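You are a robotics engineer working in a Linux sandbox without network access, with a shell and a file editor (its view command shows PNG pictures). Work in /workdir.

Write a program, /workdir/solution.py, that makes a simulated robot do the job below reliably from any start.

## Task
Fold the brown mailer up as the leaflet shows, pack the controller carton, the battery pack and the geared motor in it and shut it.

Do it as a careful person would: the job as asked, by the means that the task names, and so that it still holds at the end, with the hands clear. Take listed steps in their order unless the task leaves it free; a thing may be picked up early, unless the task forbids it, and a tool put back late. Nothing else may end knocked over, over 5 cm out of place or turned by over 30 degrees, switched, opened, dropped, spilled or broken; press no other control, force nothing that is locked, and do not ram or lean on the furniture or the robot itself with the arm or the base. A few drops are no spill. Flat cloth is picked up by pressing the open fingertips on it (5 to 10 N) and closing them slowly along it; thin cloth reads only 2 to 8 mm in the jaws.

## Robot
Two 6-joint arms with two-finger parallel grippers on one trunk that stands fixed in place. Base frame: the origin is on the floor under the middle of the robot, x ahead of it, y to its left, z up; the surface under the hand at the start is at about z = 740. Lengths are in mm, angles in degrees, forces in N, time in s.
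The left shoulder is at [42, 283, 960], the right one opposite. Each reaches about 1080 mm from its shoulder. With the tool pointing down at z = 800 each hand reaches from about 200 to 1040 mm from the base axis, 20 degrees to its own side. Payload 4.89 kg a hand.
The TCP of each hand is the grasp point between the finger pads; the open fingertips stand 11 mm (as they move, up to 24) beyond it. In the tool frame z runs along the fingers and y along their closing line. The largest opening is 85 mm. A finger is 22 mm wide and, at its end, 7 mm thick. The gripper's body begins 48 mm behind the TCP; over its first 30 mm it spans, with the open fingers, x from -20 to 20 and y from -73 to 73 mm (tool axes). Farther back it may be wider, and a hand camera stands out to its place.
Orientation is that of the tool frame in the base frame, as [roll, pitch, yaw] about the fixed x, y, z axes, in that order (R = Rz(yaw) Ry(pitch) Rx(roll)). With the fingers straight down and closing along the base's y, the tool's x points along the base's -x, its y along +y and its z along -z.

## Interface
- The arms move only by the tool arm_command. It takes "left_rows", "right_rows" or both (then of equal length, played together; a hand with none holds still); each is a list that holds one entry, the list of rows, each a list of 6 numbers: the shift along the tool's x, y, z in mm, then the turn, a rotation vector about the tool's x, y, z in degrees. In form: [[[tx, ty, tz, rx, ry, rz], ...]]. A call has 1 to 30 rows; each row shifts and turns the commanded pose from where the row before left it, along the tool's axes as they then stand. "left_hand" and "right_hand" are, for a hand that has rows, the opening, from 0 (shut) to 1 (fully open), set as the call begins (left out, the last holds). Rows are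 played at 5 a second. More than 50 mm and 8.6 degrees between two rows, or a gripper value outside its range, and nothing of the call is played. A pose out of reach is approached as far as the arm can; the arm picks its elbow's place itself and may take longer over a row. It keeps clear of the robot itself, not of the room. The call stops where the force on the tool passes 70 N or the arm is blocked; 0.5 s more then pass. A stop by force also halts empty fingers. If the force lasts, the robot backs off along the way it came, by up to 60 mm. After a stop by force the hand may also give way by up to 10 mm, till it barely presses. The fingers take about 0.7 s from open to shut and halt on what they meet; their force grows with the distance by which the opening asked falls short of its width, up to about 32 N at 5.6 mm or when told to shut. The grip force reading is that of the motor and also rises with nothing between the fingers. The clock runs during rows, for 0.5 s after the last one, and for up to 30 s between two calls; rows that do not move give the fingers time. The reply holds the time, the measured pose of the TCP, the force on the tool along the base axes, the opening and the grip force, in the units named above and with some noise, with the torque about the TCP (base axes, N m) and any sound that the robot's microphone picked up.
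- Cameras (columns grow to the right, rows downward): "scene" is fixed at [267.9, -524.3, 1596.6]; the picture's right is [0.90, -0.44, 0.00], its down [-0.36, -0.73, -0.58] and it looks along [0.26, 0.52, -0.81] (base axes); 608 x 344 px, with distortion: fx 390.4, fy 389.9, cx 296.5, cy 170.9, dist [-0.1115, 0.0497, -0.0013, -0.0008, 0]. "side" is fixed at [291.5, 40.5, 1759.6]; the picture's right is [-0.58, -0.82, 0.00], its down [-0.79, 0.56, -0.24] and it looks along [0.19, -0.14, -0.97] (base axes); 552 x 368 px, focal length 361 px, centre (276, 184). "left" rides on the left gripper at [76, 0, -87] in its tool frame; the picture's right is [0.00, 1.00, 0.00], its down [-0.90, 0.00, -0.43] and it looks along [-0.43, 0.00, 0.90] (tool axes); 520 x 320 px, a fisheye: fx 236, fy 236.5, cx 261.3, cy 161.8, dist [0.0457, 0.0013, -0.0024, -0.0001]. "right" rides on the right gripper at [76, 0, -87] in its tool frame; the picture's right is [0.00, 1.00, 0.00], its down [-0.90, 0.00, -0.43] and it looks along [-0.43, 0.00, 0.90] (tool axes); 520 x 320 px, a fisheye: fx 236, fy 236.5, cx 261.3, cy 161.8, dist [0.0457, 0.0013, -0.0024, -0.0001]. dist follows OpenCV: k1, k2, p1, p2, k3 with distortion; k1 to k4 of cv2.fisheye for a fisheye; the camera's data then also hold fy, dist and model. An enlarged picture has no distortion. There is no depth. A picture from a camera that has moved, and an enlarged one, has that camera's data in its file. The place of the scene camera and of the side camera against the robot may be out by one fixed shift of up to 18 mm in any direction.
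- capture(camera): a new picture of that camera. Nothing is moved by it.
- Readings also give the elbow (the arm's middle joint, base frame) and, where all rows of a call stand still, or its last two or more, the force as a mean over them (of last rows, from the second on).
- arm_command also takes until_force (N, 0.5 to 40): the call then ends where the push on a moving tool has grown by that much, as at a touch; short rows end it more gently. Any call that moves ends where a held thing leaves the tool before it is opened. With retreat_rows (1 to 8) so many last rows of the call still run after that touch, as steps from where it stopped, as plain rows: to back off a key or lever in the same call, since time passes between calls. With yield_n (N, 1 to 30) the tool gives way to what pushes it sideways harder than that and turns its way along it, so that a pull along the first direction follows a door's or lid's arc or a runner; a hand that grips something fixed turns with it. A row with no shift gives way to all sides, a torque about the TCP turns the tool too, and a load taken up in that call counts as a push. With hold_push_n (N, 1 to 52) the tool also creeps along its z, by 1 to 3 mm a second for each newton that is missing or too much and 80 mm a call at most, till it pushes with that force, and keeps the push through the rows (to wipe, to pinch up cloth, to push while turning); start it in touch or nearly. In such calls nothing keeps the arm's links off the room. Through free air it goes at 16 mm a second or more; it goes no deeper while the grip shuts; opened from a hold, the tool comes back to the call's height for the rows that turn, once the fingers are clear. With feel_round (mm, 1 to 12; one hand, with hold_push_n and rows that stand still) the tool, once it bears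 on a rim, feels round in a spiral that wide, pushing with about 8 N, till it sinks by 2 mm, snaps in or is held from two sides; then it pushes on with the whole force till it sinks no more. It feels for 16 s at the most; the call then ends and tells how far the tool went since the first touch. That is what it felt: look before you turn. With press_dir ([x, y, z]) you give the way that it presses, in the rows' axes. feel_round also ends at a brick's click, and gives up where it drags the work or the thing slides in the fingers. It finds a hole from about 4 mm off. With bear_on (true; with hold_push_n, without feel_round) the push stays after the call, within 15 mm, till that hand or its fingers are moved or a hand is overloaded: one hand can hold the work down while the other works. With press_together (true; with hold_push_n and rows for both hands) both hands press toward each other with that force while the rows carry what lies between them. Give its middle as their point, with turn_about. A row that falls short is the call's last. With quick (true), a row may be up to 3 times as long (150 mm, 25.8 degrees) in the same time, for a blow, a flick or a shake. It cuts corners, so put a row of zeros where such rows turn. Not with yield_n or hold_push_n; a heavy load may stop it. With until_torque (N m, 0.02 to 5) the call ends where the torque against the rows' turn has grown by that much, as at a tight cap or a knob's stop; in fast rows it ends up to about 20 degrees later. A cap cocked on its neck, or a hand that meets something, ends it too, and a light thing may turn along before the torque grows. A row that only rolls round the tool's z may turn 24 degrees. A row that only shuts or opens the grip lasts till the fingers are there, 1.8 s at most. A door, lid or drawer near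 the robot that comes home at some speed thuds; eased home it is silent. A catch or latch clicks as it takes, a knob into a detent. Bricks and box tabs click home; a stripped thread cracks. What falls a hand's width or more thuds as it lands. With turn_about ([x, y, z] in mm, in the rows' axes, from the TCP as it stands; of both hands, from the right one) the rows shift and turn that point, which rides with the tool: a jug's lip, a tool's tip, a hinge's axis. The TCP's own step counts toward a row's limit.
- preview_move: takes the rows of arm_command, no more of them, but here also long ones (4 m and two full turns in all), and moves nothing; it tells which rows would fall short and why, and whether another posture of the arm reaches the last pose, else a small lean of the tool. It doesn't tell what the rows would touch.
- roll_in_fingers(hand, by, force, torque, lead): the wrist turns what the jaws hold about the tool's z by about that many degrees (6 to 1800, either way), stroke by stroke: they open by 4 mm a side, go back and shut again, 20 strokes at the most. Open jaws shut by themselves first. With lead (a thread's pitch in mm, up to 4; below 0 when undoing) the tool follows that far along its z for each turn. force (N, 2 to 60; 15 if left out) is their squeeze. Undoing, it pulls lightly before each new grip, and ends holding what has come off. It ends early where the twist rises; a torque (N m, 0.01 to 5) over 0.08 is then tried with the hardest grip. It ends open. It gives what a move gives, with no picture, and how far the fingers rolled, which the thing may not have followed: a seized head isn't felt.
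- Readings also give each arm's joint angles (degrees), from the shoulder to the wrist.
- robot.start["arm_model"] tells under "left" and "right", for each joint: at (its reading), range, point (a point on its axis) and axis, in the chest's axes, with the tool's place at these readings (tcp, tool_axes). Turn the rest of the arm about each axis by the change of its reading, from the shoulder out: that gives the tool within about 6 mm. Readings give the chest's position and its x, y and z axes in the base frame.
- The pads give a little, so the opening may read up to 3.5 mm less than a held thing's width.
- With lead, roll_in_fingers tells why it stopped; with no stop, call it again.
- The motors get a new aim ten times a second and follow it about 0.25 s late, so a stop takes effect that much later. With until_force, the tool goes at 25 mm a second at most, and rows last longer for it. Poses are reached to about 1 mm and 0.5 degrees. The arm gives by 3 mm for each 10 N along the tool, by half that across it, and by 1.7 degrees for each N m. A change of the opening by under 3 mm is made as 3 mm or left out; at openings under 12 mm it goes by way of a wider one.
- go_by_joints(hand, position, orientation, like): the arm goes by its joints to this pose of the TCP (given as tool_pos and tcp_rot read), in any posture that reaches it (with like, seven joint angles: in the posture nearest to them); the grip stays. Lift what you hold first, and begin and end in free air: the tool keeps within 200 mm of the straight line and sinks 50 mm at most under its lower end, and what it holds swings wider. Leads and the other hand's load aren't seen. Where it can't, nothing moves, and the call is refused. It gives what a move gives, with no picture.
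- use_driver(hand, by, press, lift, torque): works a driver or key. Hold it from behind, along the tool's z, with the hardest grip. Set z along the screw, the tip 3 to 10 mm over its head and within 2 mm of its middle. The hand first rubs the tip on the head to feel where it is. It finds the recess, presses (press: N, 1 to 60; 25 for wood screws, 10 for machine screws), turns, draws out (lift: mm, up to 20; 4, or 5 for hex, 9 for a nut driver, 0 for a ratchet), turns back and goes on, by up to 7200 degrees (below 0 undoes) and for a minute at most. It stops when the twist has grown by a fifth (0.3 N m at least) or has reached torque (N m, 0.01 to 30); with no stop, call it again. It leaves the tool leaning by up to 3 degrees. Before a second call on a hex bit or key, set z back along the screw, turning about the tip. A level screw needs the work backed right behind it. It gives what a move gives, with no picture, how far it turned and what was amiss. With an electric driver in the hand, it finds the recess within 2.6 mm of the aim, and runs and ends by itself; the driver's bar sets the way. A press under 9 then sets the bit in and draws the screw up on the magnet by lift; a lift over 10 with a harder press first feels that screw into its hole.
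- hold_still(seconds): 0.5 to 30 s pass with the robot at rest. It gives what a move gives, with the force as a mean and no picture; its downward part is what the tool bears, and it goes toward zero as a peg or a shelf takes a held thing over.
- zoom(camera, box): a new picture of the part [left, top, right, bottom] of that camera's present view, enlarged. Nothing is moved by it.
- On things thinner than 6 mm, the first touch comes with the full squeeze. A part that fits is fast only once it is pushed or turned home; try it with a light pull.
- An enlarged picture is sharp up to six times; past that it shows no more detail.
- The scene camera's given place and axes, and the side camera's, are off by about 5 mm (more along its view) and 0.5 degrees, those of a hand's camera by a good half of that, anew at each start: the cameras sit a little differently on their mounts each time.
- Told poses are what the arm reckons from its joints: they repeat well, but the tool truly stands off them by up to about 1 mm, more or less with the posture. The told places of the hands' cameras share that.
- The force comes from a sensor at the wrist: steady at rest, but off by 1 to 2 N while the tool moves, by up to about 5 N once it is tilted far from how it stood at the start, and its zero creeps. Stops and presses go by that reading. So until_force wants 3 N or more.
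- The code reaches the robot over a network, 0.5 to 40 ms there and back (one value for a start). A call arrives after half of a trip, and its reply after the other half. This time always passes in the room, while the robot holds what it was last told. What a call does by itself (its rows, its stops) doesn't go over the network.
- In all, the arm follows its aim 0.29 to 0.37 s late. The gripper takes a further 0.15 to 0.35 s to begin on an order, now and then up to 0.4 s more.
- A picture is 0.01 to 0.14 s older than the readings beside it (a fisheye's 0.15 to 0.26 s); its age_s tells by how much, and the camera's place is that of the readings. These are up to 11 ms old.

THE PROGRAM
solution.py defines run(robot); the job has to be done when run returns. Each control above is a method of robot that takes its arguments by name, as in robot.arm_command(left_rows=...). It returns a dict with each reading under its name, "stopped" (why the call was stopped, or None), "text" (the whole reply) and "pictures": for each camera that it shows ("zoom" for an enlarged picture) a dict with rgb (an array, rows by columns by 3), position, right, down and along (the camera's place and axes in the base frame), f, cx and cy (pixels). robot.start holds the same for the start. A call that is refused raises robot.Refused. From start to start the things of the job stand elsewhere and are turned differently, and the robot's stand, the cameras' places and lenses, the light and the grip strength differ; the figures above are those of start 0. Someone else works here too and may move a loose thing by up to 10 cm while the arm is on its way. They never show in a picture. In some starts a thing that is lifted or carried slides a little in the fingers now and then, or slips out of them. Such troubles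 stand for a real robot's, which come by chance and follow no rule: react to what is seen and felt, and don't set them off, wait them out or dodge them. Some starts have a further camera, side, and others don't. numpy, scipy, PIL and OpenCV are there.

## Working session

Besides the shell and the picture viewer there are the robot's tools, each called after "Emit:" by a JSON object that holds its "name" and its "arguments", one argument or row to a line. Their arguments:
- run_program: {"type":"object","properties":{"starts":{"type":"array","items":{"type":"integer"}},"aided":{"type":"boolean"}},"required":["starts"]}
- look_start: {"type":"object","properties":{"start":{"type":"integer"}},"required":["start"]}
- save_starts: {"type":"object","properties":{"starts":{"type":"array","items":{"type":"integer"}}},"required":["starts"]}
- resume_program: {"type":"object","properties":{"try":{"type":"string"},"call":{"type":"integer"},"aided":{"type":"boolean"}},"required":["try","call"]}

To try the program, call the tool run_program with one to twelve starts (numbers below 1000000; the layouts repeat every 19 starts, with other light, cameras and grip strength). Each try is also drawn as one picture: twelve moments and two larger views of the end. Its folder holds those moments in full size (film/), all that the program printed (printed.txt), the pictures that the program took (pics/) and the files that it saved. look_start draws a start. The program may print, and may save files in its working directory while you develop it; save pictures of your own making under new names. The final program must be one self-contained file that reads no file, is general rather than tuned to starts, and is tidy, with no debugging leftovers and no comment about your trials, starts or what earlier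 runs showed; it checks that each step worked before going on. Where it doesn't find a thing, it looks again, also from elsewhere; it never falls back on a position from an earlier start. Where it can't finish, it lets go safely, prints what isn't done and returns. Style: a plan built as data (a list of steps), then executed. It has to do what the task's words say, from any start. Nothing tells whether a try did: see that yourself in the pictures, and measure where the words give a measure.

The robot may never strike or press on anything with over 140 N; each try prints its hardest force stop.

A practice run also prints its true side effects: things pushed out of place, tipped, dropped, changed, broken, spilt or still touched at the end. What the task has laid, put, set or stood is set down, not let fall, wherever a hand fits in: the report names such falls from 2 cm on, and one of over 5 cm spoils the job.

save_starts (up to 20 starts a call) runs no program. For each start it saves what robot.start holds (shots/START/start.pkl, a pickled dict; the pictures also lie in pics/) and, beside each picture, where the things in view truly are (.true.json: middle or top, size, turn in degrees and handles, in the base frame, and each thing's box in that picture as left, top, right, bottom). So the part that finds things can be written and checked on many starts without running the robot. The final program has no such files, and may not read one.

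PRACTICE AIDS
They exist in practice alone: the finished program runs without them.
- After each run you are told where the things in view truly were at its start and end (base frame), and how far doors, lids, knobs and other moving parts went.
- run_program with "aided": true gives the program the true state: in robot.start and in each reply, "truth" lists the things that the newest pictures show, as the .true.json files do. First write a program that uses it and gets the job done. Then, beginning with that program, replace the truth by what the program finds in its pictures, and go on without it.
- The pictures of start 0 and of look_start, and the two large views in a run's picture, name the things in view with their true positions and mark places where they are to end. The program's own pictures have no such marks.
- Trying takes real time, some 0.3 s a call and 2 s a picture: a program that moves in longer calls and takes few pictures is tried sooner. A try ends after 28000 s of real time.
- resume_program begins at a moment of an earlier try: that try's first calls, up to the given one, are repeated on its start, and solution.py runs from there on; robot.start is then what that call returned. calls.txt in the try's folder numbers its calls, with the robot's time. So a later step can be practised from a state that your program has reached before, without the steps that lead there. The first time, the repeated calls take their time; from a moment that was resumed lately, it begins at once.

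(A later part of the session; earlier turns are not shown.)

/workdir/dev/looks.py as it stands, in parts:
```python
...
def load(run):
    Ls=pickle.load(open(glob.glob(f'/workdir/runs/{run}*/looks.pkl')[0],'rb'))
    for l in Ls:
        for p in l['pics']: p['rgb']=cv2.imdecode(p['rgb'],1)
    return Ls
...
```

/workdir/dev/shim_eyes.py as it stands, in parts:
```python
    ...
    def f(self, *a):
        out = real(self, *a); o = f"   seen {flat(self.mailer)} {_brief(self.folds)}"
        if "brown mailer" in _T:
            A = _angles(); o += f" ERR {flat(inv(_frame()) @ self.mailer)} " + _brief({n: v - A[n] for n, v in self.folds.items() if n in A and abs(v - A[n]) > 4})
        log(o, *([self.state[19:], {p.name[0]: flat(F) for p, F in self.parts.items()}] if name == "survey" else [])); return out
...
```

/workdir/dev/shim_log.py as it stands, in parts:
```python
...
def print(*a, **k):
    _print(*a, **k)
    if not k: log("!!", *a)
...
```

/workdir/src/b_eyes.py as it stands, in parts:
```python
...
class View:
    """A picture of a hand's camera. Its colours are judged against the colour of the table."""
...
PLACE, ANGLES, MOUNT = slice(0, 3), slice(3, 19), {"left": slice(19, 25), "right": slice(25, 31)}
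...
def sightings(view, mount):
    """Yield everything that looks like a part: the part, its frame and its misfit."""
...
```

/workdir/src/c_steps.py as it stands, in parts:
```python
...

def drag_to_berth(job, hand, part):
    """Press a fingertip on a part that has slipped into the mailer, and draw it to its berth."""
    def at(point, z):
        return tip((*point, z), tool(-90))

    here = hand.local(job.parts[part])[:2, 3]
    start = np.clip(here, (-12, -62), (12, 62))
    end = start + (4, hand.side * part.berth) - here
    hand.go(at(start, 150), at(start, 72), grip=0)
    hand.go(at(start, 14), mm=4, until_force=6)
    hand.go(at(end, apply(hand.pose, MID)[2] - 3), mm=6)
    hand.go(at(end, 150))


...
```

Emit:
{"name": "resume_program", "arguments": {
  "try": "072_start90417",
  "call": 265,
  "aided": true
}}

```text
start 90417: the program ran to its end; ended at 858 s after 240 calls; force stops 0; side effects: km controller was dropped, not set down; km pack was dropped, not set down; km motor was dropped, not set down; controller carton was let fall 8 cm into its place; battery pack was let fall 8 cm into its place; geared motor was let fall 6 cm into its place; picture: runs/077_start90417/film.png
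truly, at the start (base frame, mm): brown mailer middle [401.0, -99.0, 741.0], turned -88.0 degrees; controller carton middle [532.0, -337.0, 749.0], turned 23.0 degrees; brown mailer inside top [405.0, -99.0, 743.0], turned -88.0 degrees; battery pack middle [644.0, 273.0, 749.0], turned 14.0 degrees; geared motor middle [453.0, 297.0, 749.0], turned 12.0 degrees; brown mailer right lid wing middle [587.0, -198.0, 741.0], turned to 0.0 degrees (shut 90.0, open 0.0); brown mailer left back ear middle [487.0, 21.0, 741.0], turned to 0.0 degrees (shut 90.0, open 0.0); brown mailer left inner wall middle [394.0, 98.0, 741.0], turned to 0.0 degrees (shut 90.0, open 0.0); brown mailer left lid wing middle [579.0, 14.0, 741.0], turned to 0.0 degrees (shut 90.0, open 0.0); brown mailer left wall top middle [395.0, 63.0, 741.0], turned to 0.0 degrees (shut 90.0, open 0.0); brown mailer right back ear middle [496.0, -212.0, 741.0], turned to 0.0 degrees (shut 90.0, open 0.0); leaflet middle [833.0, -112.0, 873.0], turned -94.0 degrees; brown mailer left outer wall middle [397.0, 27.0, 741.0], turned to -0.0 degrees (shut 90.0, open 0.0); brown mailer lid middle [583.0, -92.0, 741.0], turned to -0.0 degrees (shut 90.0, open 0.0); brown mailer tuck flap middle [669.0, -89.0, 741.0], turned to -0.0 degrees (shut 90.0, open 0.0); brown mailer back wall middle [493.0, -95.0, 741.0], turned to -0.0 degrees (shut 90.0, open 0.0)
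truly, at the end (base frame, mm): brown mailer middle [423.0, -99.0, 741.0], turned -83.0 degrees; controller carton middle [431.0, -157.0, 752.0], turned 7.0 degrees; brown mailer inside top [427.0, -98.0, 743.0], turned -83.0 degrees; battery pack middle [414.0, -46.0, 752.0], turned 6.0 degrees; geared motor middle [416.0, -78.0, 752.0], turned 13.0 degrees; brown mailer left wall top middle [413.0, -9.0, 806.0], turned to 91.9 degrees (shut 90.0, open 0.0); brown mailer right wall top middle [434.0, -188.0, 806.0], turned to 93.3 degrees (shut 90.0, open 0.0); brown mailer left lid wing middle [410.0, -17.0, 793.0], turned to 88.8 degrees (shut 90.0, open 0.0); brown mailer right lid wing middle [430.0, -181.0, 793.0], turned to 88.8 degrees (shut 90.0, open 0.0); brown mailer lid middle [425.0, -98.0, 817.0], turned to 78.4 degrees (shut 90.0, open 0.0); brown mailer left outer wall middle [412.0, -6.0, 774.0], turned to 89.6 degrees (shut 90.0, open 0.0); brown mailer right outer wall middle [435.0, -191.0, 774.0], turned to 89.6 degrees (shut 90.0, open 0.0); brown mailer left inner wall middle [413.0, -13.0, 774.0], turned to 87.4 degrees (shut 90.0, open 0.0); brown mailer right inner wall middle [434.0, -184.0, 774.0], turned to 86.0 degrees (shut 90.0, open 0.0); brown mailer tuck flap middle [368.0, -105.0, 798.0], turned to 99.1 degrees (shut 90.0, open 0.0); brown mailer back wall middle [481.0, -92.0, 774.0], turned to 91.0 degrees (shut 90.0, open 0.0)
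truly, parts that move: brown mailer right lid wing turns from 90 (shut) to 0 (open) degrees: 0 at the start, 0 to 152.6 on the way, 88.8 at the end; brown mailer left back ear turns from 90 (shut) to 0 (open) degrees: 0 at the start, 0 to 89.5 on the way, 89.5 at the end; brown mailer left inner wall turns from 90 (shut) to 0 (open) degrees: 0 at the start, 0 to 87.4 on the way, 87.4 at the end; brown mailer left lid wing turns from 90 (shut) to 0 (open) degrees: 0 at the start, -0.8 to 152.2 on the way, 88.8 at the end; brown mailer left wall top turns from 90 (shut) to 0 (open) degrees: 0 at the start, 0 to 92.9 on the way, 91.9 at the end; brown mailer right back ear turns from 90 (shut) to 0 (open) degrees: 0 at the start, 0 to 0 on the way, 0 at the end; brown mailer left outer wall turns from 90 (shut) to 0 (open) degrees: -0 at the start, -0 to 89.6 on the way, 89.6 at the end; brown mailer lid turns from 90 (shut) to 0 (open) degrees: -0 at the start, -39 to 79 on the way, 78.4 at the end
DROP controller carton 52 -> [  7. -53.  -0.] 752.0 tilt 0 [743.0, 761.0]
pack the controller carton: the controller carton is not in the mailer
   packed [  6. -60.   0.] 0 [743.0, 761.0]
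DROP battery pack 62 -> [ 3. 62. -1.] 752.0 tilt 0 [743.0, 761.0]
   packed [ 4. 51. -1.] 0 [743.0, 761.0]
DROP geared motor 45 -> [ 3. 54.  3.] 770.0 tilt 0 [761.0, 780.0]
   packed [ 4. 20.  1.] 45 [738.0, 777.0]
DONE bw=91 fw=88 lbe=87 lfe=87 liw=86 llw=88 low=89 lwt=92 l=91 rbe=87 rfe=87 riw=86 rlw=88 row=89 rwt=92 tf=88
```

```bash
cd /workdir; grep -n "^!!\|part \|drag\|shut_lid" runs/077_start90417/log.txt | cut -c1-125 | sed 's/stopped in row.*as was asked.*/TOUCH/; s/stopped in row.*/STOP/; s/ @[-0-9,]* t0//' | cut -d: -f2- | sed 's/controller //; s/geared //; s/ pack//; s/drag_to_berth/d/' | grep -v ",15[01])\|,72)" | sed -n '6,48p'; grep "shut_lid" runs/070_start101/printed.txt; grep "shut_lid" runs/067_start36/log.txt | tail -4 | cut -c1-120; python - <<'E'
import cv2, numpy as np, pickle
L=pickle.load(open('runs/076_start90417/looks.pkl','rb'))
a=[l for l in L if l['tag']=='pack'][0]; i=L.index(a) if False else [k for k,l in enumerate(L) if l is a][0]
M=pickle.load(open('runs/077_start90417/looks.pkl','rb'))
b=[l for l in M if l['tag']=='pack'][0]
ims=[cv2.imdecode(p['rgb'],1)[:230,100:440,::-1] for p in (a['pics'][0],L[i+1]['pics'][1],b['pics'][0])]
cv2.imwrite('/tmp/m.png', np.hstack(ims))
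E
```

```text
!! DROP carton 52 -> [  7. -53.  -0.] 752.0 tilt 0 [743.0, 761.0]
   part carton [  7. -16.   2.] ERR [-0. 37.  2.] 752.0 0
531 d:899 R(7,16,12) w0.0 | 
533 d:900 R(5,48,9) w0.0 | 
535 d:901 R(4,47,149) w0.0 | 
   part carton [  7. -82.   2.] ERR [2. 1. 0.] 752.0 0
!! the carton: the controller carton is not in the mailer
   part carton [  8. -58.   0.] ERR [2. 2. 0.] 752.0 0
560 d:898 R(8,58,71) w0.0 | 
564 d:899 R(9,58,20) e1,0,6 w0.0 |  STOP
565 d:900 R(3,49,20) e-1,1,3 F-1,4,9 w0.0 | 
   part carton [  8. -56.   0.] ERR [1. 2. 0.] 752.0 0
!!   ed [  6. -60.   0.] 0 [743.0, 761.0]
   part battery [208. 376.  15.] ERR [ 1. -1.  0.] 749.0 0
!! DROP battery 62 -> [ 3. 62. -1.] 752.0 tilt 0 [743.0, 761.0]
   part battery MISSING
   part battery [ 2. 66.  0.] ERR [-1.  4.  1.] 752.0 0
635 d:899 L(4,62,21) e2,-0,7 w0.0 |  STOP
636 d:900 L(4,50,21) e0,0,3 F1,4,9 w0.0 | 
   part battery [ 6. 50.  0.] ERR [ 2. -1.  1.] 752.0 0
!!   ed [ 4. 51. -1.] 0 [743.0, 761.0]
   part motor [ 18. 396.  12.] ERR [ 1. -4. -1.] 749.0 0
!! DROP motor 45 -> [ 3. 54.  3.] 770.0 tilt 0 [761.0, 780.0]
   part motor MISSING
   part motor [ 2. 65.  0.] ERR [-0. 11. -3.] 770.0 0
701 d:899 L(2,61,40) e1,-1,26 w0.0 |  STOP
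704 d:900 L(4,4,36) w0.0 | 
   part motor [ 9. 16.  0.] ERR [ 5. -4. -1.] 758.0 45
!!   ed [ 4. 20.  1.] 45 [738.0, 777.0]
   part carton [  3. -56.   0.] ERR [-4.  4.  0.] 752.0 0
   part battery MISSING
   part motor [-0. 22.  0.] ERR [-4.  2. -1.] 758.0 45
   part battery [ 2. 54. -4.] ERR [-2.  3. -2.] 752.0 0
830 shut_lid:1047 L(65,15,173) w85.3 r(-27,98,65) e-1,-1,9 F-6,0,26 w0.0 | 
833 shut_lid:1049 L(-35,15,149) F2,0,3 w85.6 r(-26,98,65) e-1,-1,9 F-5,1,25 w0.0 | l=42
834 shut_lid:1050 L(-25,15,144) w64.5 r(-26,98,65) e-1,-1,9 F-4,1,25 w0.0 | 
844 shut_lid:1053 L(-38,16,90) w60.8 r(-26,98,65) e-1,-0,9 F-3,0,25 w0.0 | llw=89
845 shut_lid:1055 L(-45,15,85) w60.8 r(-26,98,65) e-1,-0,9 F-3,-0,24 w0.0 | l=74 tf=102
846 shut_lid:1055 L(-47,15,81) e0,0,3 F1,1,8 w61.3 r(-26,98,65) e-1,-0,9 F-3,1,25 w0.0 | l=79 tf=99
848 shut_lid:1057 L(-44,16,74) e4,1,7 F9,5,13 w64.8 r(-26,97,65) e-1,-1,9 F-4,-1,25 w0.0 | 
853 shut_lid:1059 L(-47,15,149) w60.5 r(-26,98,65) e-1,-1,8 F-3,-1,23 w0.0 | 
!! DONE bw=91 fw=88 lbe=87 lfe=87 liw=86 llw=88 low=89 lwt=92 l=91 rbe=87 rfe=87 riw=86 rlw=88 row=89 rwt=92 tf=88
690 shut_lid:978 L(-45,15,85) F3,-1,2 w60.9 r(-24,98,65) e1,-0,8 F-3,2,23 w0.0 | l=72 tf=102
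691 shut_lid:978 L(-48,15,78) w60.5 r(-24,98,65) e1,-0,8 F-2,1,23 w0.0 | l=81 tf=98
692 shut_lid:980 L(-48,15,66) F-0,0,4 w60.5 r(-24,98,65) e1,-1,8 F-2,1,23 w0.0 | l=91 tf=88
697 shut_lid:982 L(-49,15,146) w59.8 r(-24,98,65) e1,-1,8 F-2,2,22 w0.0 | 
```

View /tmp/m.png

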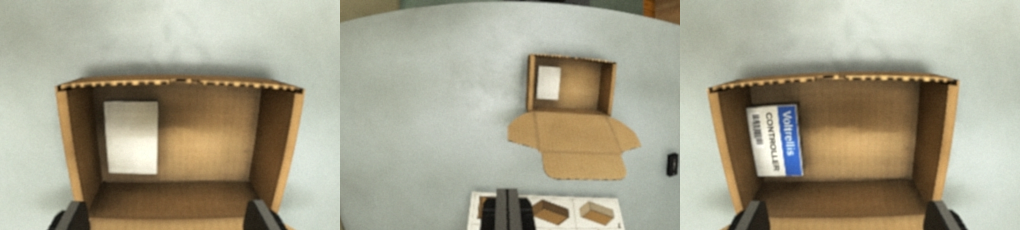

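```bash
cd /workdir; cat > /tmp/w3.py <<'E'
import pickle, sys, glob, cv2, numpy as np
from multiprocessing import Pool
exec(open('src/a_core.py').read()+open('src/b_eyes.py').read())
MARKS=tuple(m._replace(doubt=0,part=m.part._replace(name='white') if m.doubt else m.part) for m in MARKS)
def one(f):
    out=[]
    for l in pickle.load(open(f,'rb')):
        if 'state' not in l or len(l['state'])!=31 or 'geared motor' not in l['truth']: continue
        if l['tag'] not in ('pack','find_parts','check_contents'): continue
        S=[]
        for p in l['pics']:
            q=dict(p); q['rgb']=cv2.imdecode(p['rgb'],1); v=View(p['name'],q)
            S+=list(sightings(v,l['state'][MOUNT[p['name']]]))
        for name in ('white','controller carton','battery pack','geared motor'):
            t=l['truth'].get('controller carton' if name=='white' else name)
            if not t or t['centre'][2]>790: continue
            s=sorted((round(float(m),2),round(float(np.linalg.norm(F[:2,3]-t['centre'][:2])))) for P,F,m in S if P.name==name)
            out.append((f[5:8],l['tag'][:4],name[0],t['tilt'],t['centre'][2],next((m for m,d in s if d<15),None),next((m for m,d in s if d>60),None)))
    return out
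if __name__=='__main__':
    R=sum(Pool(8).map(one,sorted(glob.glob('runs/*/looks.pkl'))),[])
    print('white, overturned:',[(r[1],r[4],r[5]) for r in R if r[2]=='w' and r[3]==180][:24])
    for n in 'wcbg':
        q=[r for r in R if r[2]==n]; print(n,len(q),'false:',sorted(r[6] for r in q if r[6] is not None)[:12],'true pct',np.percentile([r[5] for r in q if r[5] is not None],[50,90,100]))
E
python /tmp/w3.py
```

```text
white, overturned: [('find', 749.0, 0.02), ('find', 749.0, 0.03), ('find', 749.0, 0.05), ('find', 749.0, 0.02), ('find', 749.0, 0.03), ('find', 749.0, 0.01), ('find', 749.0, 0.04), ('find', 749.0, 0.01), ('find', 749.0, 0.02), ('find', 749.0, 0.03), ('find', 749.0, 0.04), ('find', 749.0, 0.03), ('pack', 752.0, None), ('find', 752.0, 0.23), ('find', 752.0, 0.21), ('find', 752.0, 0.17), ('find', 752.0, 0.18), ('find', 752.0, 0.21), ('find', 752.0, 0.2), ('find', 752.0, 0.28), ('find', 752.0, 0.19), ('find', 752.0, 0.21), ('find', 752.0, 0.21), ('find', 752.0, None)]
w 114 false: [0.18, 0.24, 0.26, 0.28, 0.29, 0.29, 0.3, 0.3, 0.33, 0.34, 0.36, 0.37] true pct [0.21 0.44 0.46]
c 114 false: [] true pct [0.06 0.18 0.35]
b 132 false: [0.02, 0.02, 0.03, 0.03, 0.28, 0.33, 0.44, 0.47, 0.53, 0.53] true pct [0.07 0.2  0.51]
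g 124 false: [] true pct [0.085 0.22  0.34 ]
```

```bash
cd /workdir && ls && ls dev runs | head -150 && wc -l src/*.py && cat dev/build.sh
```

```text
__pycache__
dev
pics
runs
shots
solution.py
src
start0
dev:
D.pkl
build.sh
dry.py
dry2.py
dry3.py
dry4.py
e1.py
e10.py
e11.py
e12.py
e13.py
e14.py
e15.py
e16.py
e17.py
e18.py
e19.py
e2.py
e20.py
e21.py
e22.py
e23.py
e24.py
e25.py
e26.py
e27.py
e28.py
e29.py
e3.py
e30.py
e31.py
e32.py
e33.py
e34.py
e35.py
e36.py
e37.py
e38.py
e39.py
e4.py
e5.py
e6.py
e7.py
e8.py
e9.py
ed.py
geo.py
kin.py
lib0.py
lib1.py
looks.py
ortho.py
p1.py
p2.py
p3.py
p4.py
p5.py
p6.py
p7.py
rep.sh
sheet.py
shim_drop.py
shim_eyes.py
shim_log.py
shim_resume.py
shim_truth.py
solution_v1_31tries.py
t1.py
t2.py
t3.py
t4.py
t5.py
t6.py
t7.py
t8.py
x.py

runs:
002_start0
003_start0
004_start15
005_start15
006_start15
007_start15
008_start15
009_start15
010_start15
011_start15
012_start16
013_start15
014_start15
014_start3
014_start6
015_start15
016_start15
017_start15
018_start15
019_start34
019_start6
020_start6
021_start15
022_start15
023_start15
024_start15
025_start15
026_start15
027_start15
028_start2
029_start2
030_start2
031_start2
032_start2
033_start2
034_start2
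035_start2
036_start2
037_start2
038_start2
039_start2
040_start2
041_start2
042_start2
043_start2
044_start2
045_start2
046_start2
047_start2
048_start2
049_start2
050_start2
051_start2
052_start2
053_start2
054_start2
055_start2
056_start2
057_start0
058_start0
059_start23
059_start27
059_start31
059_start35
060_start23
060_start35
061_start23
061_start35
062_start35
063_start20
063_start21
  229 src/a_core.py
  243 src/b_eyes.py
  588 src/c_steps.py
  248 src/d_job.py
 1308 total
#!/bin/bash
# build.sh [shim ...]
cd /workdir; cat src/a_core.py src/b_eyes.py src/c_steps.py src/d_job.py > solution.py
for s in "$@"; do cat dev/$s.py >> solution.py; done
python -m py_compile solution.py
```

```bash
cd /workdir && cat src/a_core.py src/b_eyes.py
```

```text
"""Fold the brown mailer, pack the carton, the battery pack and the motor into it, and shut it.

Poses are written in the mailer's frame: the origin is on the table under the middle of its floor,
X points to the lid and Z up. Each hand sees that frame with +Y on its own side, so that every
move is written once for both hands. Lengths are in mm, angles in degrees, forces in N.
"""
import math
import re
from collections import namedtuple
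from contextlib import suppress

import cv2
import numpy as np
from scipy.spatial.transform import Rotation

TABLE = 740.0
X, Y, Z = np.eye(3)
TIP = 24.2                                  # shut fingertips beyond the TCP
MID = (0, 0, TIP)
CARD = 2.8


class Trouble(Exception):
    """A step did not go as planned."""


def expect(condition, complaint):
    if not condition:
        raise Trouble(complaint)


# ---------------------------------------------------------------- geometry

def cs(angle):
    return math.cos(math.radians(angle)), math.sin(math.radians(angle))


def rot(axis, angle):
    return cv2.Rodrigues(np.asarray(axis, float) * math.radians(angle))[0]


def pose(p, R=np.eye(3)):
    T = np.eye(4)
    T[:3, :3], T[:3, 3] = R, p
    return T


def inv(T):
    return pose(-T[:3, :3].T @ T[:3, 3], T[:3, :3].T)


def apply(T, points):
    return np.asarray(points, float) @ T[:3, :3].T + T[:3, 3]


def hinge(p, axis, angle):
    R = rot(axis, angle)
    return pose(p - R @ p, R)


def on_table(x, y, yaw):
    return pose([x, y, TABLE], rot(Z, yaw))


def flat(T):
    """The x, y and yaw of a frame that lies on the table."""
    return np.array([T[0, 3], T[1, 3], math.degrees(math.atan2(T[1, 0], T[0, 0]))])


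def raised(T, dz):
    return pose([0, 0, dz]) @ T


def row_between(A, B):
    D = inv(A) @ B
    return np.r_[D[:3, 3], Rotation.from_matrix(D[:3, :3]).as_rotvec(degrees=True)]


def heading(T):
    return math.degrees(math.atan2(-T[1, 0], -T[0, 0]))


def subdivide(A, targets, mm, degrees=8):
    """Poses from A through the targets, no two of them more than one row apart."""
    path, targets = [], list(targets)
    while targets:
        if abs(heading(targets[0]) - heading(A)) > 150:
            # The wrist can't turn through its back.
            targets.insert(0, pose((A + targets[0])[:3, 3] / 2, tool((heading(A) + heading(targets[0])) / 2)))
        B = targets.pop(0)
        d = row_between(A, B)
        n = max(1, math.ceil(max(np.linalg.norm(d[:3]) / mm, np.linalg.norm(d[3:]) / degrees)))
        path += [A @ pose(d[:3] * k / n, rot(d[3:], k / n)) for k in range(1, n + 1)]
        A = B
    return path


def tool(yaw=0, lean_x=0, lean_y=0):
    """A tool that points down, turned by yaw, with its wrist leaning toward +X and +Y."""
    return rot(X, -lean_y) @ rot(Y, lean_x) @ rot(Z, yaw) @ np.diag([-1.0, 1, -1])


def tip_length(width):
    return math.sqrt(57.5 ** 2 - (width / 2 - 5.7) ** 2) - 33


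def finger(which, width):
    """The inner tip edge of the finger on the tool's +y (1) or -y (-1) side, or their middle (0)."""
    return 0, which * width / 2, tip_length(width)


def tip(p, R, point=MID):
    """The TCP pose that brings a point of the tool to p."""
    return pose(p - R @ point, R)


# ---------------------------------------------------------------- the arms

class Hand:
    """One hand, moved by poses in its own view of the mailer's frame."""

    def __init__(self, rig, name, side):
        self.rig, self.name, self.side = rig, name, side
        self.mirror = np.diag([1.0, side, 1, 1])
        self.aim = self.measured()

    def reading(self, key):
        return self.rig.reply[f"{self.name}_{key}"]

    def measured(self):
        turn = Rotation.from_euler("xyz", self.reading("tcp_rot"), degrees=True)
        return pose(self.reading("tool_pos"), turn.as_matrix())

    def world(self, T):
        return self.rig.frame @ self.mirror @ T @ self.mirror

    def local(self, T):
        return self.mirror @ inv(self.rig.frame) @ T @ self.mirror

    def beside(self, frame, T):
        """A pose that is written for another frame on the table, in the mailer's frame."""
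        return self.local(frame) @ T

    @property
    def other(self):
        return self.rig.hands["left" if self.side < 0 else "right"]

    @property
    def pose(self):
        return self.local(self.measured())

    @property
    def force(self):
        return (self.rig.frame @ self.mirror)[:3, :3].T @ self.reading("force")

    @property
    def width(self):
        return self.reading("gripper_width")

    def distance(self, T):
        """How far a pose in the base frame is from the arm's upright first axis."""
        return math.hypot(T[0, 3] - 60, T[1, 3] - self.side * 420)

    def go(self, *targets, grip=None, **options):
        self.rig.move({self: targets}, {self: grip}, **options)

    def grip(self, width, rows=4):
        self.go(*[self.local(self.aim)] * rows, grip=width)

    def relax(self):
        """Stop pressing, without leaving the spot."""
        self.go(self.pose, mm=10)


class Rig:
    """Plays paths on the two arms and keeps track of the poses that they were told."""

    def __init__(self, robot):
        self.robot, self.reply = robot, robot.start
        self.frame = on_table(0, 0, 0)
        self.hands = {name: Hand(self, name, side) for name, side in (("left", 1), ("right", -1))}
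        self.clicks = 0

    def wait(self, seconds):
        self.reply = self.robot.hold_still(seconds=seconds)

    def move(self, targets, grips, mm=40, carrying=False, **options):
        paths = {hand: subdivide(hand.aim, [hand.world(T) for T in poses], mm) for hand, poses in targets.items()}
        interruptions = 0
        while any(paths.values()):
            count = min(30, max(map(len, paths.values())))
            self.play({hand: (path + [(path or [hand.aim])[-1]] * count)[:count] for hand, path in paths.items()},
                      grips, options)
            why = self.reply["stopped"] or ("out of reach" in self.reply["text"] and "a pose is out of reach")
            if why:
                touched = "as much as was asked" in why
                last = {hand: hand.aim for hand in self.hands.values()}
                for hand in self.hands.values() if self.reply["stopped"] and not touched else paths:
                    hand.aim = hand.measured()
                if touched:
                    return
                interruptions += 1
                expect("left the tool" in why and not carrying and interruptions < 6, why)
                # Card that only slid off a finger: go on from the row that was cut short.
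                count = int(re.search(r"row (\d+)", why).group(1)) - 1
                paths = {hand: subdivide(hand.aim, paths.get(hand, [])[count:] or [last[hand]], mm) for hand in last}
            else:
                paths = {hand: path[count:] for hand, path in paths.items()}
        self.settle(targets)

    def play(self, paths, grips, options):
        order = dict(options)
        for hand, path in paths.items():
            order[f"{hand.name}_rows"] = [[row_between(A, B).tolist() for A, B in zip([hand.aim] + path, path)]]
            if grips.get(hand) is not None:
                order[f"{hand.name}_hand"] = min(1.0, float(grips[hand]) / 85)
        self.reply = self.robot.arm_command(**order)
        self.clicks += self.reply["text"].count("click")
        for hand, path in paths.items():
            hand.aim = path[-1]

    def settle(self, hands):
        """An unloaded hand that stays off its aim was given a new aim by the robot: adopt it."""
        def astray(hand):
            return np.linalg.norm(hand.force) < 4.5 and np.linalg.norm((hand.measured() - hand.aim)[:3, 3]) > 4
        if any(map(astray, hands)):
            self.wait(0.5)
            for hand in filter(astray, hands):
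                hand.aim = hand.measured()


# ---------------------------------------------------------------- pictures

TABLE_TOP = np.mgrid[250:900:15, -460:461:15, TABLE:TABLE + 1].reshape(3, -1).T
SHUT_FINGERS = np.array([(244, 174), (278, 174), (305, 236), (470, 300), (470, 320), (50, 320), (50, 300), (217, 236)])


def sample(image, pixels):
    pixels = np.asarray(pixels, np.float32)
    return cv2.remap(image, pixels[..., 0], pixels[..., 1], cv2.INTER_LINEAR)


class View:
    """A picture of a hand's camera. Its colours are judged against the colour of the table."""

    def __init__(self, name, picture):
        self.name, self.lens = name, picture
        self.told = pose(picture["position"], np.column_stack([picture[key] for key in ("right", "down", "along")]))
        self.rgb = cv2.GaussianBlur(picture["rgb"].astype(np.float32), (0, 0), 0.6)
        self.usable = np.float32(cv2.GaussianBlur(self.rgb, (0, 0), 1).max(axis=2) > 36)
        self.usable[:2] = self.usable[-2:] = 0
        cv2.fillPoly(self.usable, [SHUT_FINGERS], 0)
        spots = self.project(TABLE_TOP, np.zeros(6))[None]
        colours = sample(cv2.blur(self.rgb, (5, 5)), spots)[sample(self.usable, spots) > 0.9] + 3
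        bright = colours[colours[:, 1] > 0.7 * np.percentile(colours[:, 1], 70)]
        coolest = np.argsort(bright[:, 0] / bright[:, 2])[:len(bright) * 2 // 5]
        self.tint = np.log((self.rgb + 3) / np.median(bright[coolest], axis=0))
        red, green, blue = cv2.split(self.tint)
        self.card = np.clip(np.minimum((red - green) / 0.2, (red - blue) / 0.5), 0, 1)
        self.evidence = cv2.resize((2.5 * self.card - 1.7) * self.usable, None, fx=0.5, fy=0.5, interpolation=cv2.INTER_AREA)

    def project(self, points, mount):
        """The pixels of these points, for a camera that sits on its mount with this shift and turn."""
        x, y, z = apply(inv(self.told @ pose(mount[:3], rot(mount[3:], 1))), points).T
        radius = np.hypot(x, y) + 1e-9
        angle = np.arctan2(radius, z)
        scale = angle * np.polyval([*self.lens["dist"][::-1], 1], angle ** 2) / radius
        return np.column_stack([self.lens["f"] * x * scale + self.lens["cx"], self.lens["fy"] * y * scale + self.lens["cy"]])


# ---------------------------------------------------------------- finding the mailer

def both_halves(half):
    return half + [(x, -y) for x, y in half[::-1]]


def blank():
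    """The panels of the flat mailer: name -> the panel it hangs on, the crease's offset, the outline."""
    panels = {
        "floor": (None, None, both_halves([(-59, 93.2), (59, 93.2)])),
        "front wall": ("floor", -59 * X, both_halves([(-59, 90), (-123.5, 90), (-123.5, 11), (-118, 9), (-113, 3)])),
        "back wall": ("floor", 59 * X, both_halves([(59, 90), (124, 90)])),
        "lid": ("back wall", 124 * X, both_halves([(124, 82), (238.6, 82)])),
        "tuck flap": ("lid", 238.6 * X, both_halves([(238.6, 77), (275, 77), (286, 74), (294, 66), (296.6, 55)]))}
    ear = [(62, 90), (121, 90), (121, 112), (119.5, 120), (106, 145), (62, 145)]
    wing = [(127, 82), (132, 101), (145, 117), (160, 129), (177, 138), (213, 138), (232, 82)]
    tabs = [(42, 227.5), (40, 231.5), (22, 231.5), (20, 227.5), (-20, 227.5), (-22, 231.5), (-40, 231.5), (-42, 227.5)]
    for side, sign in (("left", 1), ("right", -1)):
        for name, parent, outline in (
                ("front ear", "front wall", [(-x, y) for x, y in ear]),
                ("back ear", "back wall", ear),
                ("lid wing", "lid", wing),
                ("outer wall", "floor", [(-60, 93.2), (60, 93.2), (60, 158.3), (-60, 158.3)]),
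                ("wall top", f"{side} outer wall", [(-57, 158.3), (57, 158.3), (57, 165), (-57, 165)]),
                ("inner wall", f"{side} wall top", [(-56, 165), (56, 165), (53.5, 227.5), *tabs, (-53.5, 227.5)])):
            panels[f"{side} {name}"] = parent, sign * outline[0][1] * Y, [(x, sign * y) for x, y in outline]
    return panels


def ring(outline):
    corners = np.array([(x, y, 0.0) for x, y in outline])
    return np.concatenate([np.linspace(a, b, 1 + int(np.linalg.norm(b - a) / 7), endpoint=False)
                           for a, b in zip(corners, np.roll(corners, -1, axis=0))])


PANELS = blank()
FOLDS = list(PANELS)[1:]
RINGS = [ring(outline) for _, _, outline in PANELS.values()]
STARTS = np.cumsum([len(points) for points in RINGS])[:-1]
NEXT = np.concatenate([np.roll(indices, -1) for indices in np.split(np.arange(sum(map(len, RINGS))), STARTS)])
CREASES = [(parent, crease, np.cross(crease, Z) / np.linalg.norm(crease)) for parent, crease, _ in list(PANELS.values())[1:]]

# A state is one vector: the mailer's x, y and yaw, the angles of its folds, and the errors of the cameras' mounts.
PLACE, ANGLES, MOUNT = slice(0, 3), slice(3, 19), {"left": slice(19, 25), "right": slice(25, 31)}
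MOUNT_SPREAD = [3, 3, 4, 0.35, 0.35, 0.35] * 2
Edges = namedtuple("Edges", "indices face across found clear")


def outlines(state):
    """Points round the middle plane of every panel, and the steps from there to the panel's face."""
    frames = {"floor": raised(on_table(*state[PLACE]), CARD / 2)}
    for name, (parent, crease, axis), angle in zip(FOLDS, CREASES, state[ANGLES]):
        frames[name] = frames[parent] @ hinge(crease, axis, angle)
    points = np.concatenate([apply(T, points) for T, points in zip(frames.values(), RINGS)])
    normals = np.repeat([T[:3, 2] for T in frames.values()], list(map(len, RINGS)), axis=0)
    return points, normals * CARD / 2


def silhouette(pixels, shape):
    mask = np.zeros(shape, np.uint8)
    for polygon in np.split(np.int32(pixels * 16), STARTS):
        cv2.fillPoly(mask, [polygon], 1, shift=4)
    return mask


def overlap(views, state):
    """Card less other things within the mailer's silhouette."""
    points, _ = outlines(state)
    masks = [silhouette(view.project(points, state[MOUNT[view.name]]) / 2 - 0.25, view.evidence.shape) for view in views]
    return sum(view.evidence[mask > 0].sum() for view, mask in zip(views, masks))


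def climb(views, guess, spread):
    """Change one number of the state at a time while that covers more card. Returns the score and the state."""
    def score(state):
        return overlap(views, state) - 20 * np.log1p(((state - guess)[ANGLES] / (spread + 0.01)) ** 2).sum()

    changes = np.diag([1, 1, 0.4] + [1.5] * 28)
    shifts, bends = list(changes[PLACE]), list(changes[ANGLES][spread > 2])
    state, best = guess, score(guess)
    for stride, moves in ((24, shifts), (8, shifts), (3, shifts), (8, shifts + bends), (3, shifts + bends)):
        for _ in range(6):
            before = best
            for move in moves:
                for trial in (state + stride * move, state - stride * move):
                    if (value := score(trial)) > best:
                        state, best = trial, value
                        break
            if best < before + 3:
                break
    return best, state


def find_edges(view, state, reach):
    """Where the card really ends, across the silhouette that the state predicts."""
    points, faces = outlines(state)
    mount = state[MOUNT[view.name]]
    corners = view.project(points, mount)
    pixels, across = (corners + corners[NEXT]) / 2, (corners[NEXT] - corners)[:, ::-1] * (1, -1)
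    across /= np.linalg.norm(across, axis=1, keepdims=True) + 1e-9
    mask = np.float32(silhouette(3 * corners, 3 * np.array(view.card.shape)))
    covered = sample(mask, 3 * (pixels[:, None] + across[:, None] * np.array([[-2.2], [-0.7], [0.7], [2.2]]))) @ [1, 1, -1, -1]
    across *= np.sign(covered)[:, None]
    face = np.sign(((view.project(points + faces, mount) - corners) * across).sum(axis=1))

    offsets = np.arange(-reach - 2.5, reach + 2.6, 0.5)
    line = pixels[:, None] + across[:, None] * offsets[:, None]
    shown = (abs(covered) > 1.8) & (sample(view.usable, line).min(axis=1) > 0.5)
    rgb, card, offsets = sample(view.rgb, line), sample(view.card, line), offsets[5:-5]
    strength = np.linalg.norm(rgb[:, 6:-4] - rgb[:, 4:-6], axis=2) * np.clip(card[:, 3:-7] - card[:, 7:-3], 0, 0.5)
    peak = np.argmax(strength / (1 + (offsets / reach) ** 2), axis=1)
    weight = strength ** 2 * (abs(np.arange(len(offsets)) - peak[:, None]) <= 2) + 1e-9
    found = pixels + across * (weight @ offsets / weight.sum(axis=1))[:, None]
    clear = (card[:, :-10] - card[:, 10:])[np.arange(len(peak)), peak] > 0.35
    return Edges(np.flatnonzero(shown), face[shown, None], across[shown], found[shown], clear[shown])


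def fit_edges(views, start, guess, spread):
    """Lay the silhouette on the card's edges. Returns the state and the share of the edge that agrees with it."""
    def misses(change):
        state = guess + change @ free
        points, faces = outlines(state)
        middles, result = (points + points[NEXT]) / 2, []
        for view, edge in zip(views, edges):
            pixels = view.project(middles[edge.indices] + faces[edge.indices] * edge.face, state[MOUNT[view.name]])
            result += [((pixels - edge.found) * edge.across).sum(axis=1)]
        return np.concatenate(result)

    free, change = np.diag(spread)[spread > 0], (start - guess)[spread > 0] / spread[spread > 0]
    for reach in (8, 7, 5, 4, 3, 2.5, 2.5):
        edges = [find_edges(view, guess + change @ free, reach) for view in views]
        miss, clear, unit = misses(change), np.concatenate([edge.clear for edge in edges]), np.eye(len(free))
        slope = np.array([misses(change + 0.01 * step) - miss for step in unit]) / 0.01
        weighted = slope * 0.5 * clear / (1 + (3 * miss / reach) ** 2)
        change = change - np.linalg.solve(weighted @ slope.T + unit, weighted @ miss + change)
    return guess + change @ free, (clear & (abs(misses(change)) < 1.2)).sum() / max(len(clear), 60)


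def settle_on_card(views, guess, spread, mounts=(0,) * 12):
    _, start = climb(views, guess, spread)
    return fit_edges(views, start, np.r_[start[PLACE], guess[3:]], np.r_[30, 30, 15, spread, mounts])


def search_table(views, state):
    """The place on a coarse grid at which a mailer that is folded like this covers the most card."""
    places = np.mgrid[280:800:60, -360:361:60, -60:61:24].reshape(3, -1).T
    return max((np.r_[place, state[3:]] for place in places), key=lambda trial: overlap(views, trial))


# ---------------------------------------------------------------- finding the parts

# In the mailer a part is set down at "y" and then pushed sideways to "berth".
Part = namedtuple("Part", "name length width y berth")
CARTON = Part("controller carton", 74, 50, -15, -47.5)
BATTERY = Part("battery pack", 68, 33, 25, 54)
MOTOR = Part("geared motor", 66, 22.5, 7.5, 7.5)
PARTS = CARTON, BATTERY, MOTOR


def whiteness(r, g, b):
    return cv2.morphologyEx(np.min([r, g, b], axis=0), cv2.MORPH_TOPHAT, np.ones((41, 41))) / 0.14


# A part is known by one coloured patch. "middle" leads from the patch to the part's middle.
# The carton's plain underside is easily mistaken, so its fit starts out with some doubt.
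Mark = namedtuple("Mark", "part colour size middle doubt")
MARKS = (Mark(CARTON, lambda r, g, b: (b - r) / 0.8, (72, 17), (0, 16), 0),
         Mark(CARTON, whiteness, (74, 50), (0, 0), 0.43),
         Mark(BATTERY, lambda r, g, b: np.minimum(-g, 1.5) - abs(r - b) - 0.3, (69, 34), (0, 0), 0),
         Mark(MOTOR, lambda r, g, b: (np.exp(g) - np.exp(b) - 0.1) / 0.55, (38, 23), (14, 0), 0))

MAP_STEP = 1.5
MAP = np.moveaxis(np.mgrid[170:1000:MAP_STEP, -680:680:MAP_STEP, TABLE + 16:TABLE + 17][..., 0], 0, -1)


def patches(mark, tint):
    """Yield the centre, yaw and misfit of each patch of the mark's colour and of about its size."""
    colour = mark.colour(*tint)
    for level in (0.3, 0.45, 0.6, 0.75, 0.9, 1.4, 1.9):
        mask = cv2.morphologyEx(np.uint8(colour > level), cv2.MORPH_CLOSE, np.ones((3, 3)))
        mask = cv2.morphologyEx(mask, cv2.MORPH_OPEN, np.ones((3, 3)))
        for contour in cv2.findContours(mask, cv2.RETR_EXTERNAL, cv2.CHAIN_APPROX_NONE)[0]:
            centre, sides, yaw = cv2.minAreaRect(np.float32(contour[:, 0, ::-1]))
            misfit = mark.doubt + abs(np.log((np.sort(sides)[::-1] + 0.5) * MAP_STEP / mark.size)).sum()
            misfit += 2 * max(0, 0.9 - cv2.contourArea(contour) / (np.prod(sides) + 1))
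            if misfit < 0.55 and np.percentile(cv2.getRectSubPix(colour, (9, 9), centre[::-1]), 80) > 0.55:
                yield np.array(centre), (yaw + 90 * (sides[0] < sides[1]) + 90) % 180 - 90, misfit


def sightings(view, mount):
    """Yield everything that looks like a part: the part, its frame and its misfit."""
    pixels = view.project(MAP.reshape(-1, 3), mount).reshape(*MAP.shape[:2], 2)
    tint = cv2.split(sample(view.tint, pixels))
    detail = cv2.blur(abs(tint[1] - cv2.blur(tint[1], (7, 7))) * (1 - sample(view.card, pixels)), (9, 9))
    for mark in MARKS:
        for centre, yaw, misfit in patches(mark, tint):
            middle = rot(Z, yaw)[:2, :2] @ mark.middle / MAP_STEP
            # The print on the carton and the can of the motor tell on which side of the patch the rest lies.
            probe = centre + np.linspace((1.4, -1.4), (2.4, -2.4), 14)[..., None] * middle
            ahead, behind = sample(detail, probe[..., ::-1]).sum(axis=0)
            x, y = MAP[0, 0, :2] + (centre + middle * np.sign(ahead - behind)) * MAP_STEP
            yield mark.part, on_table(x, y, yaw), misfit
```

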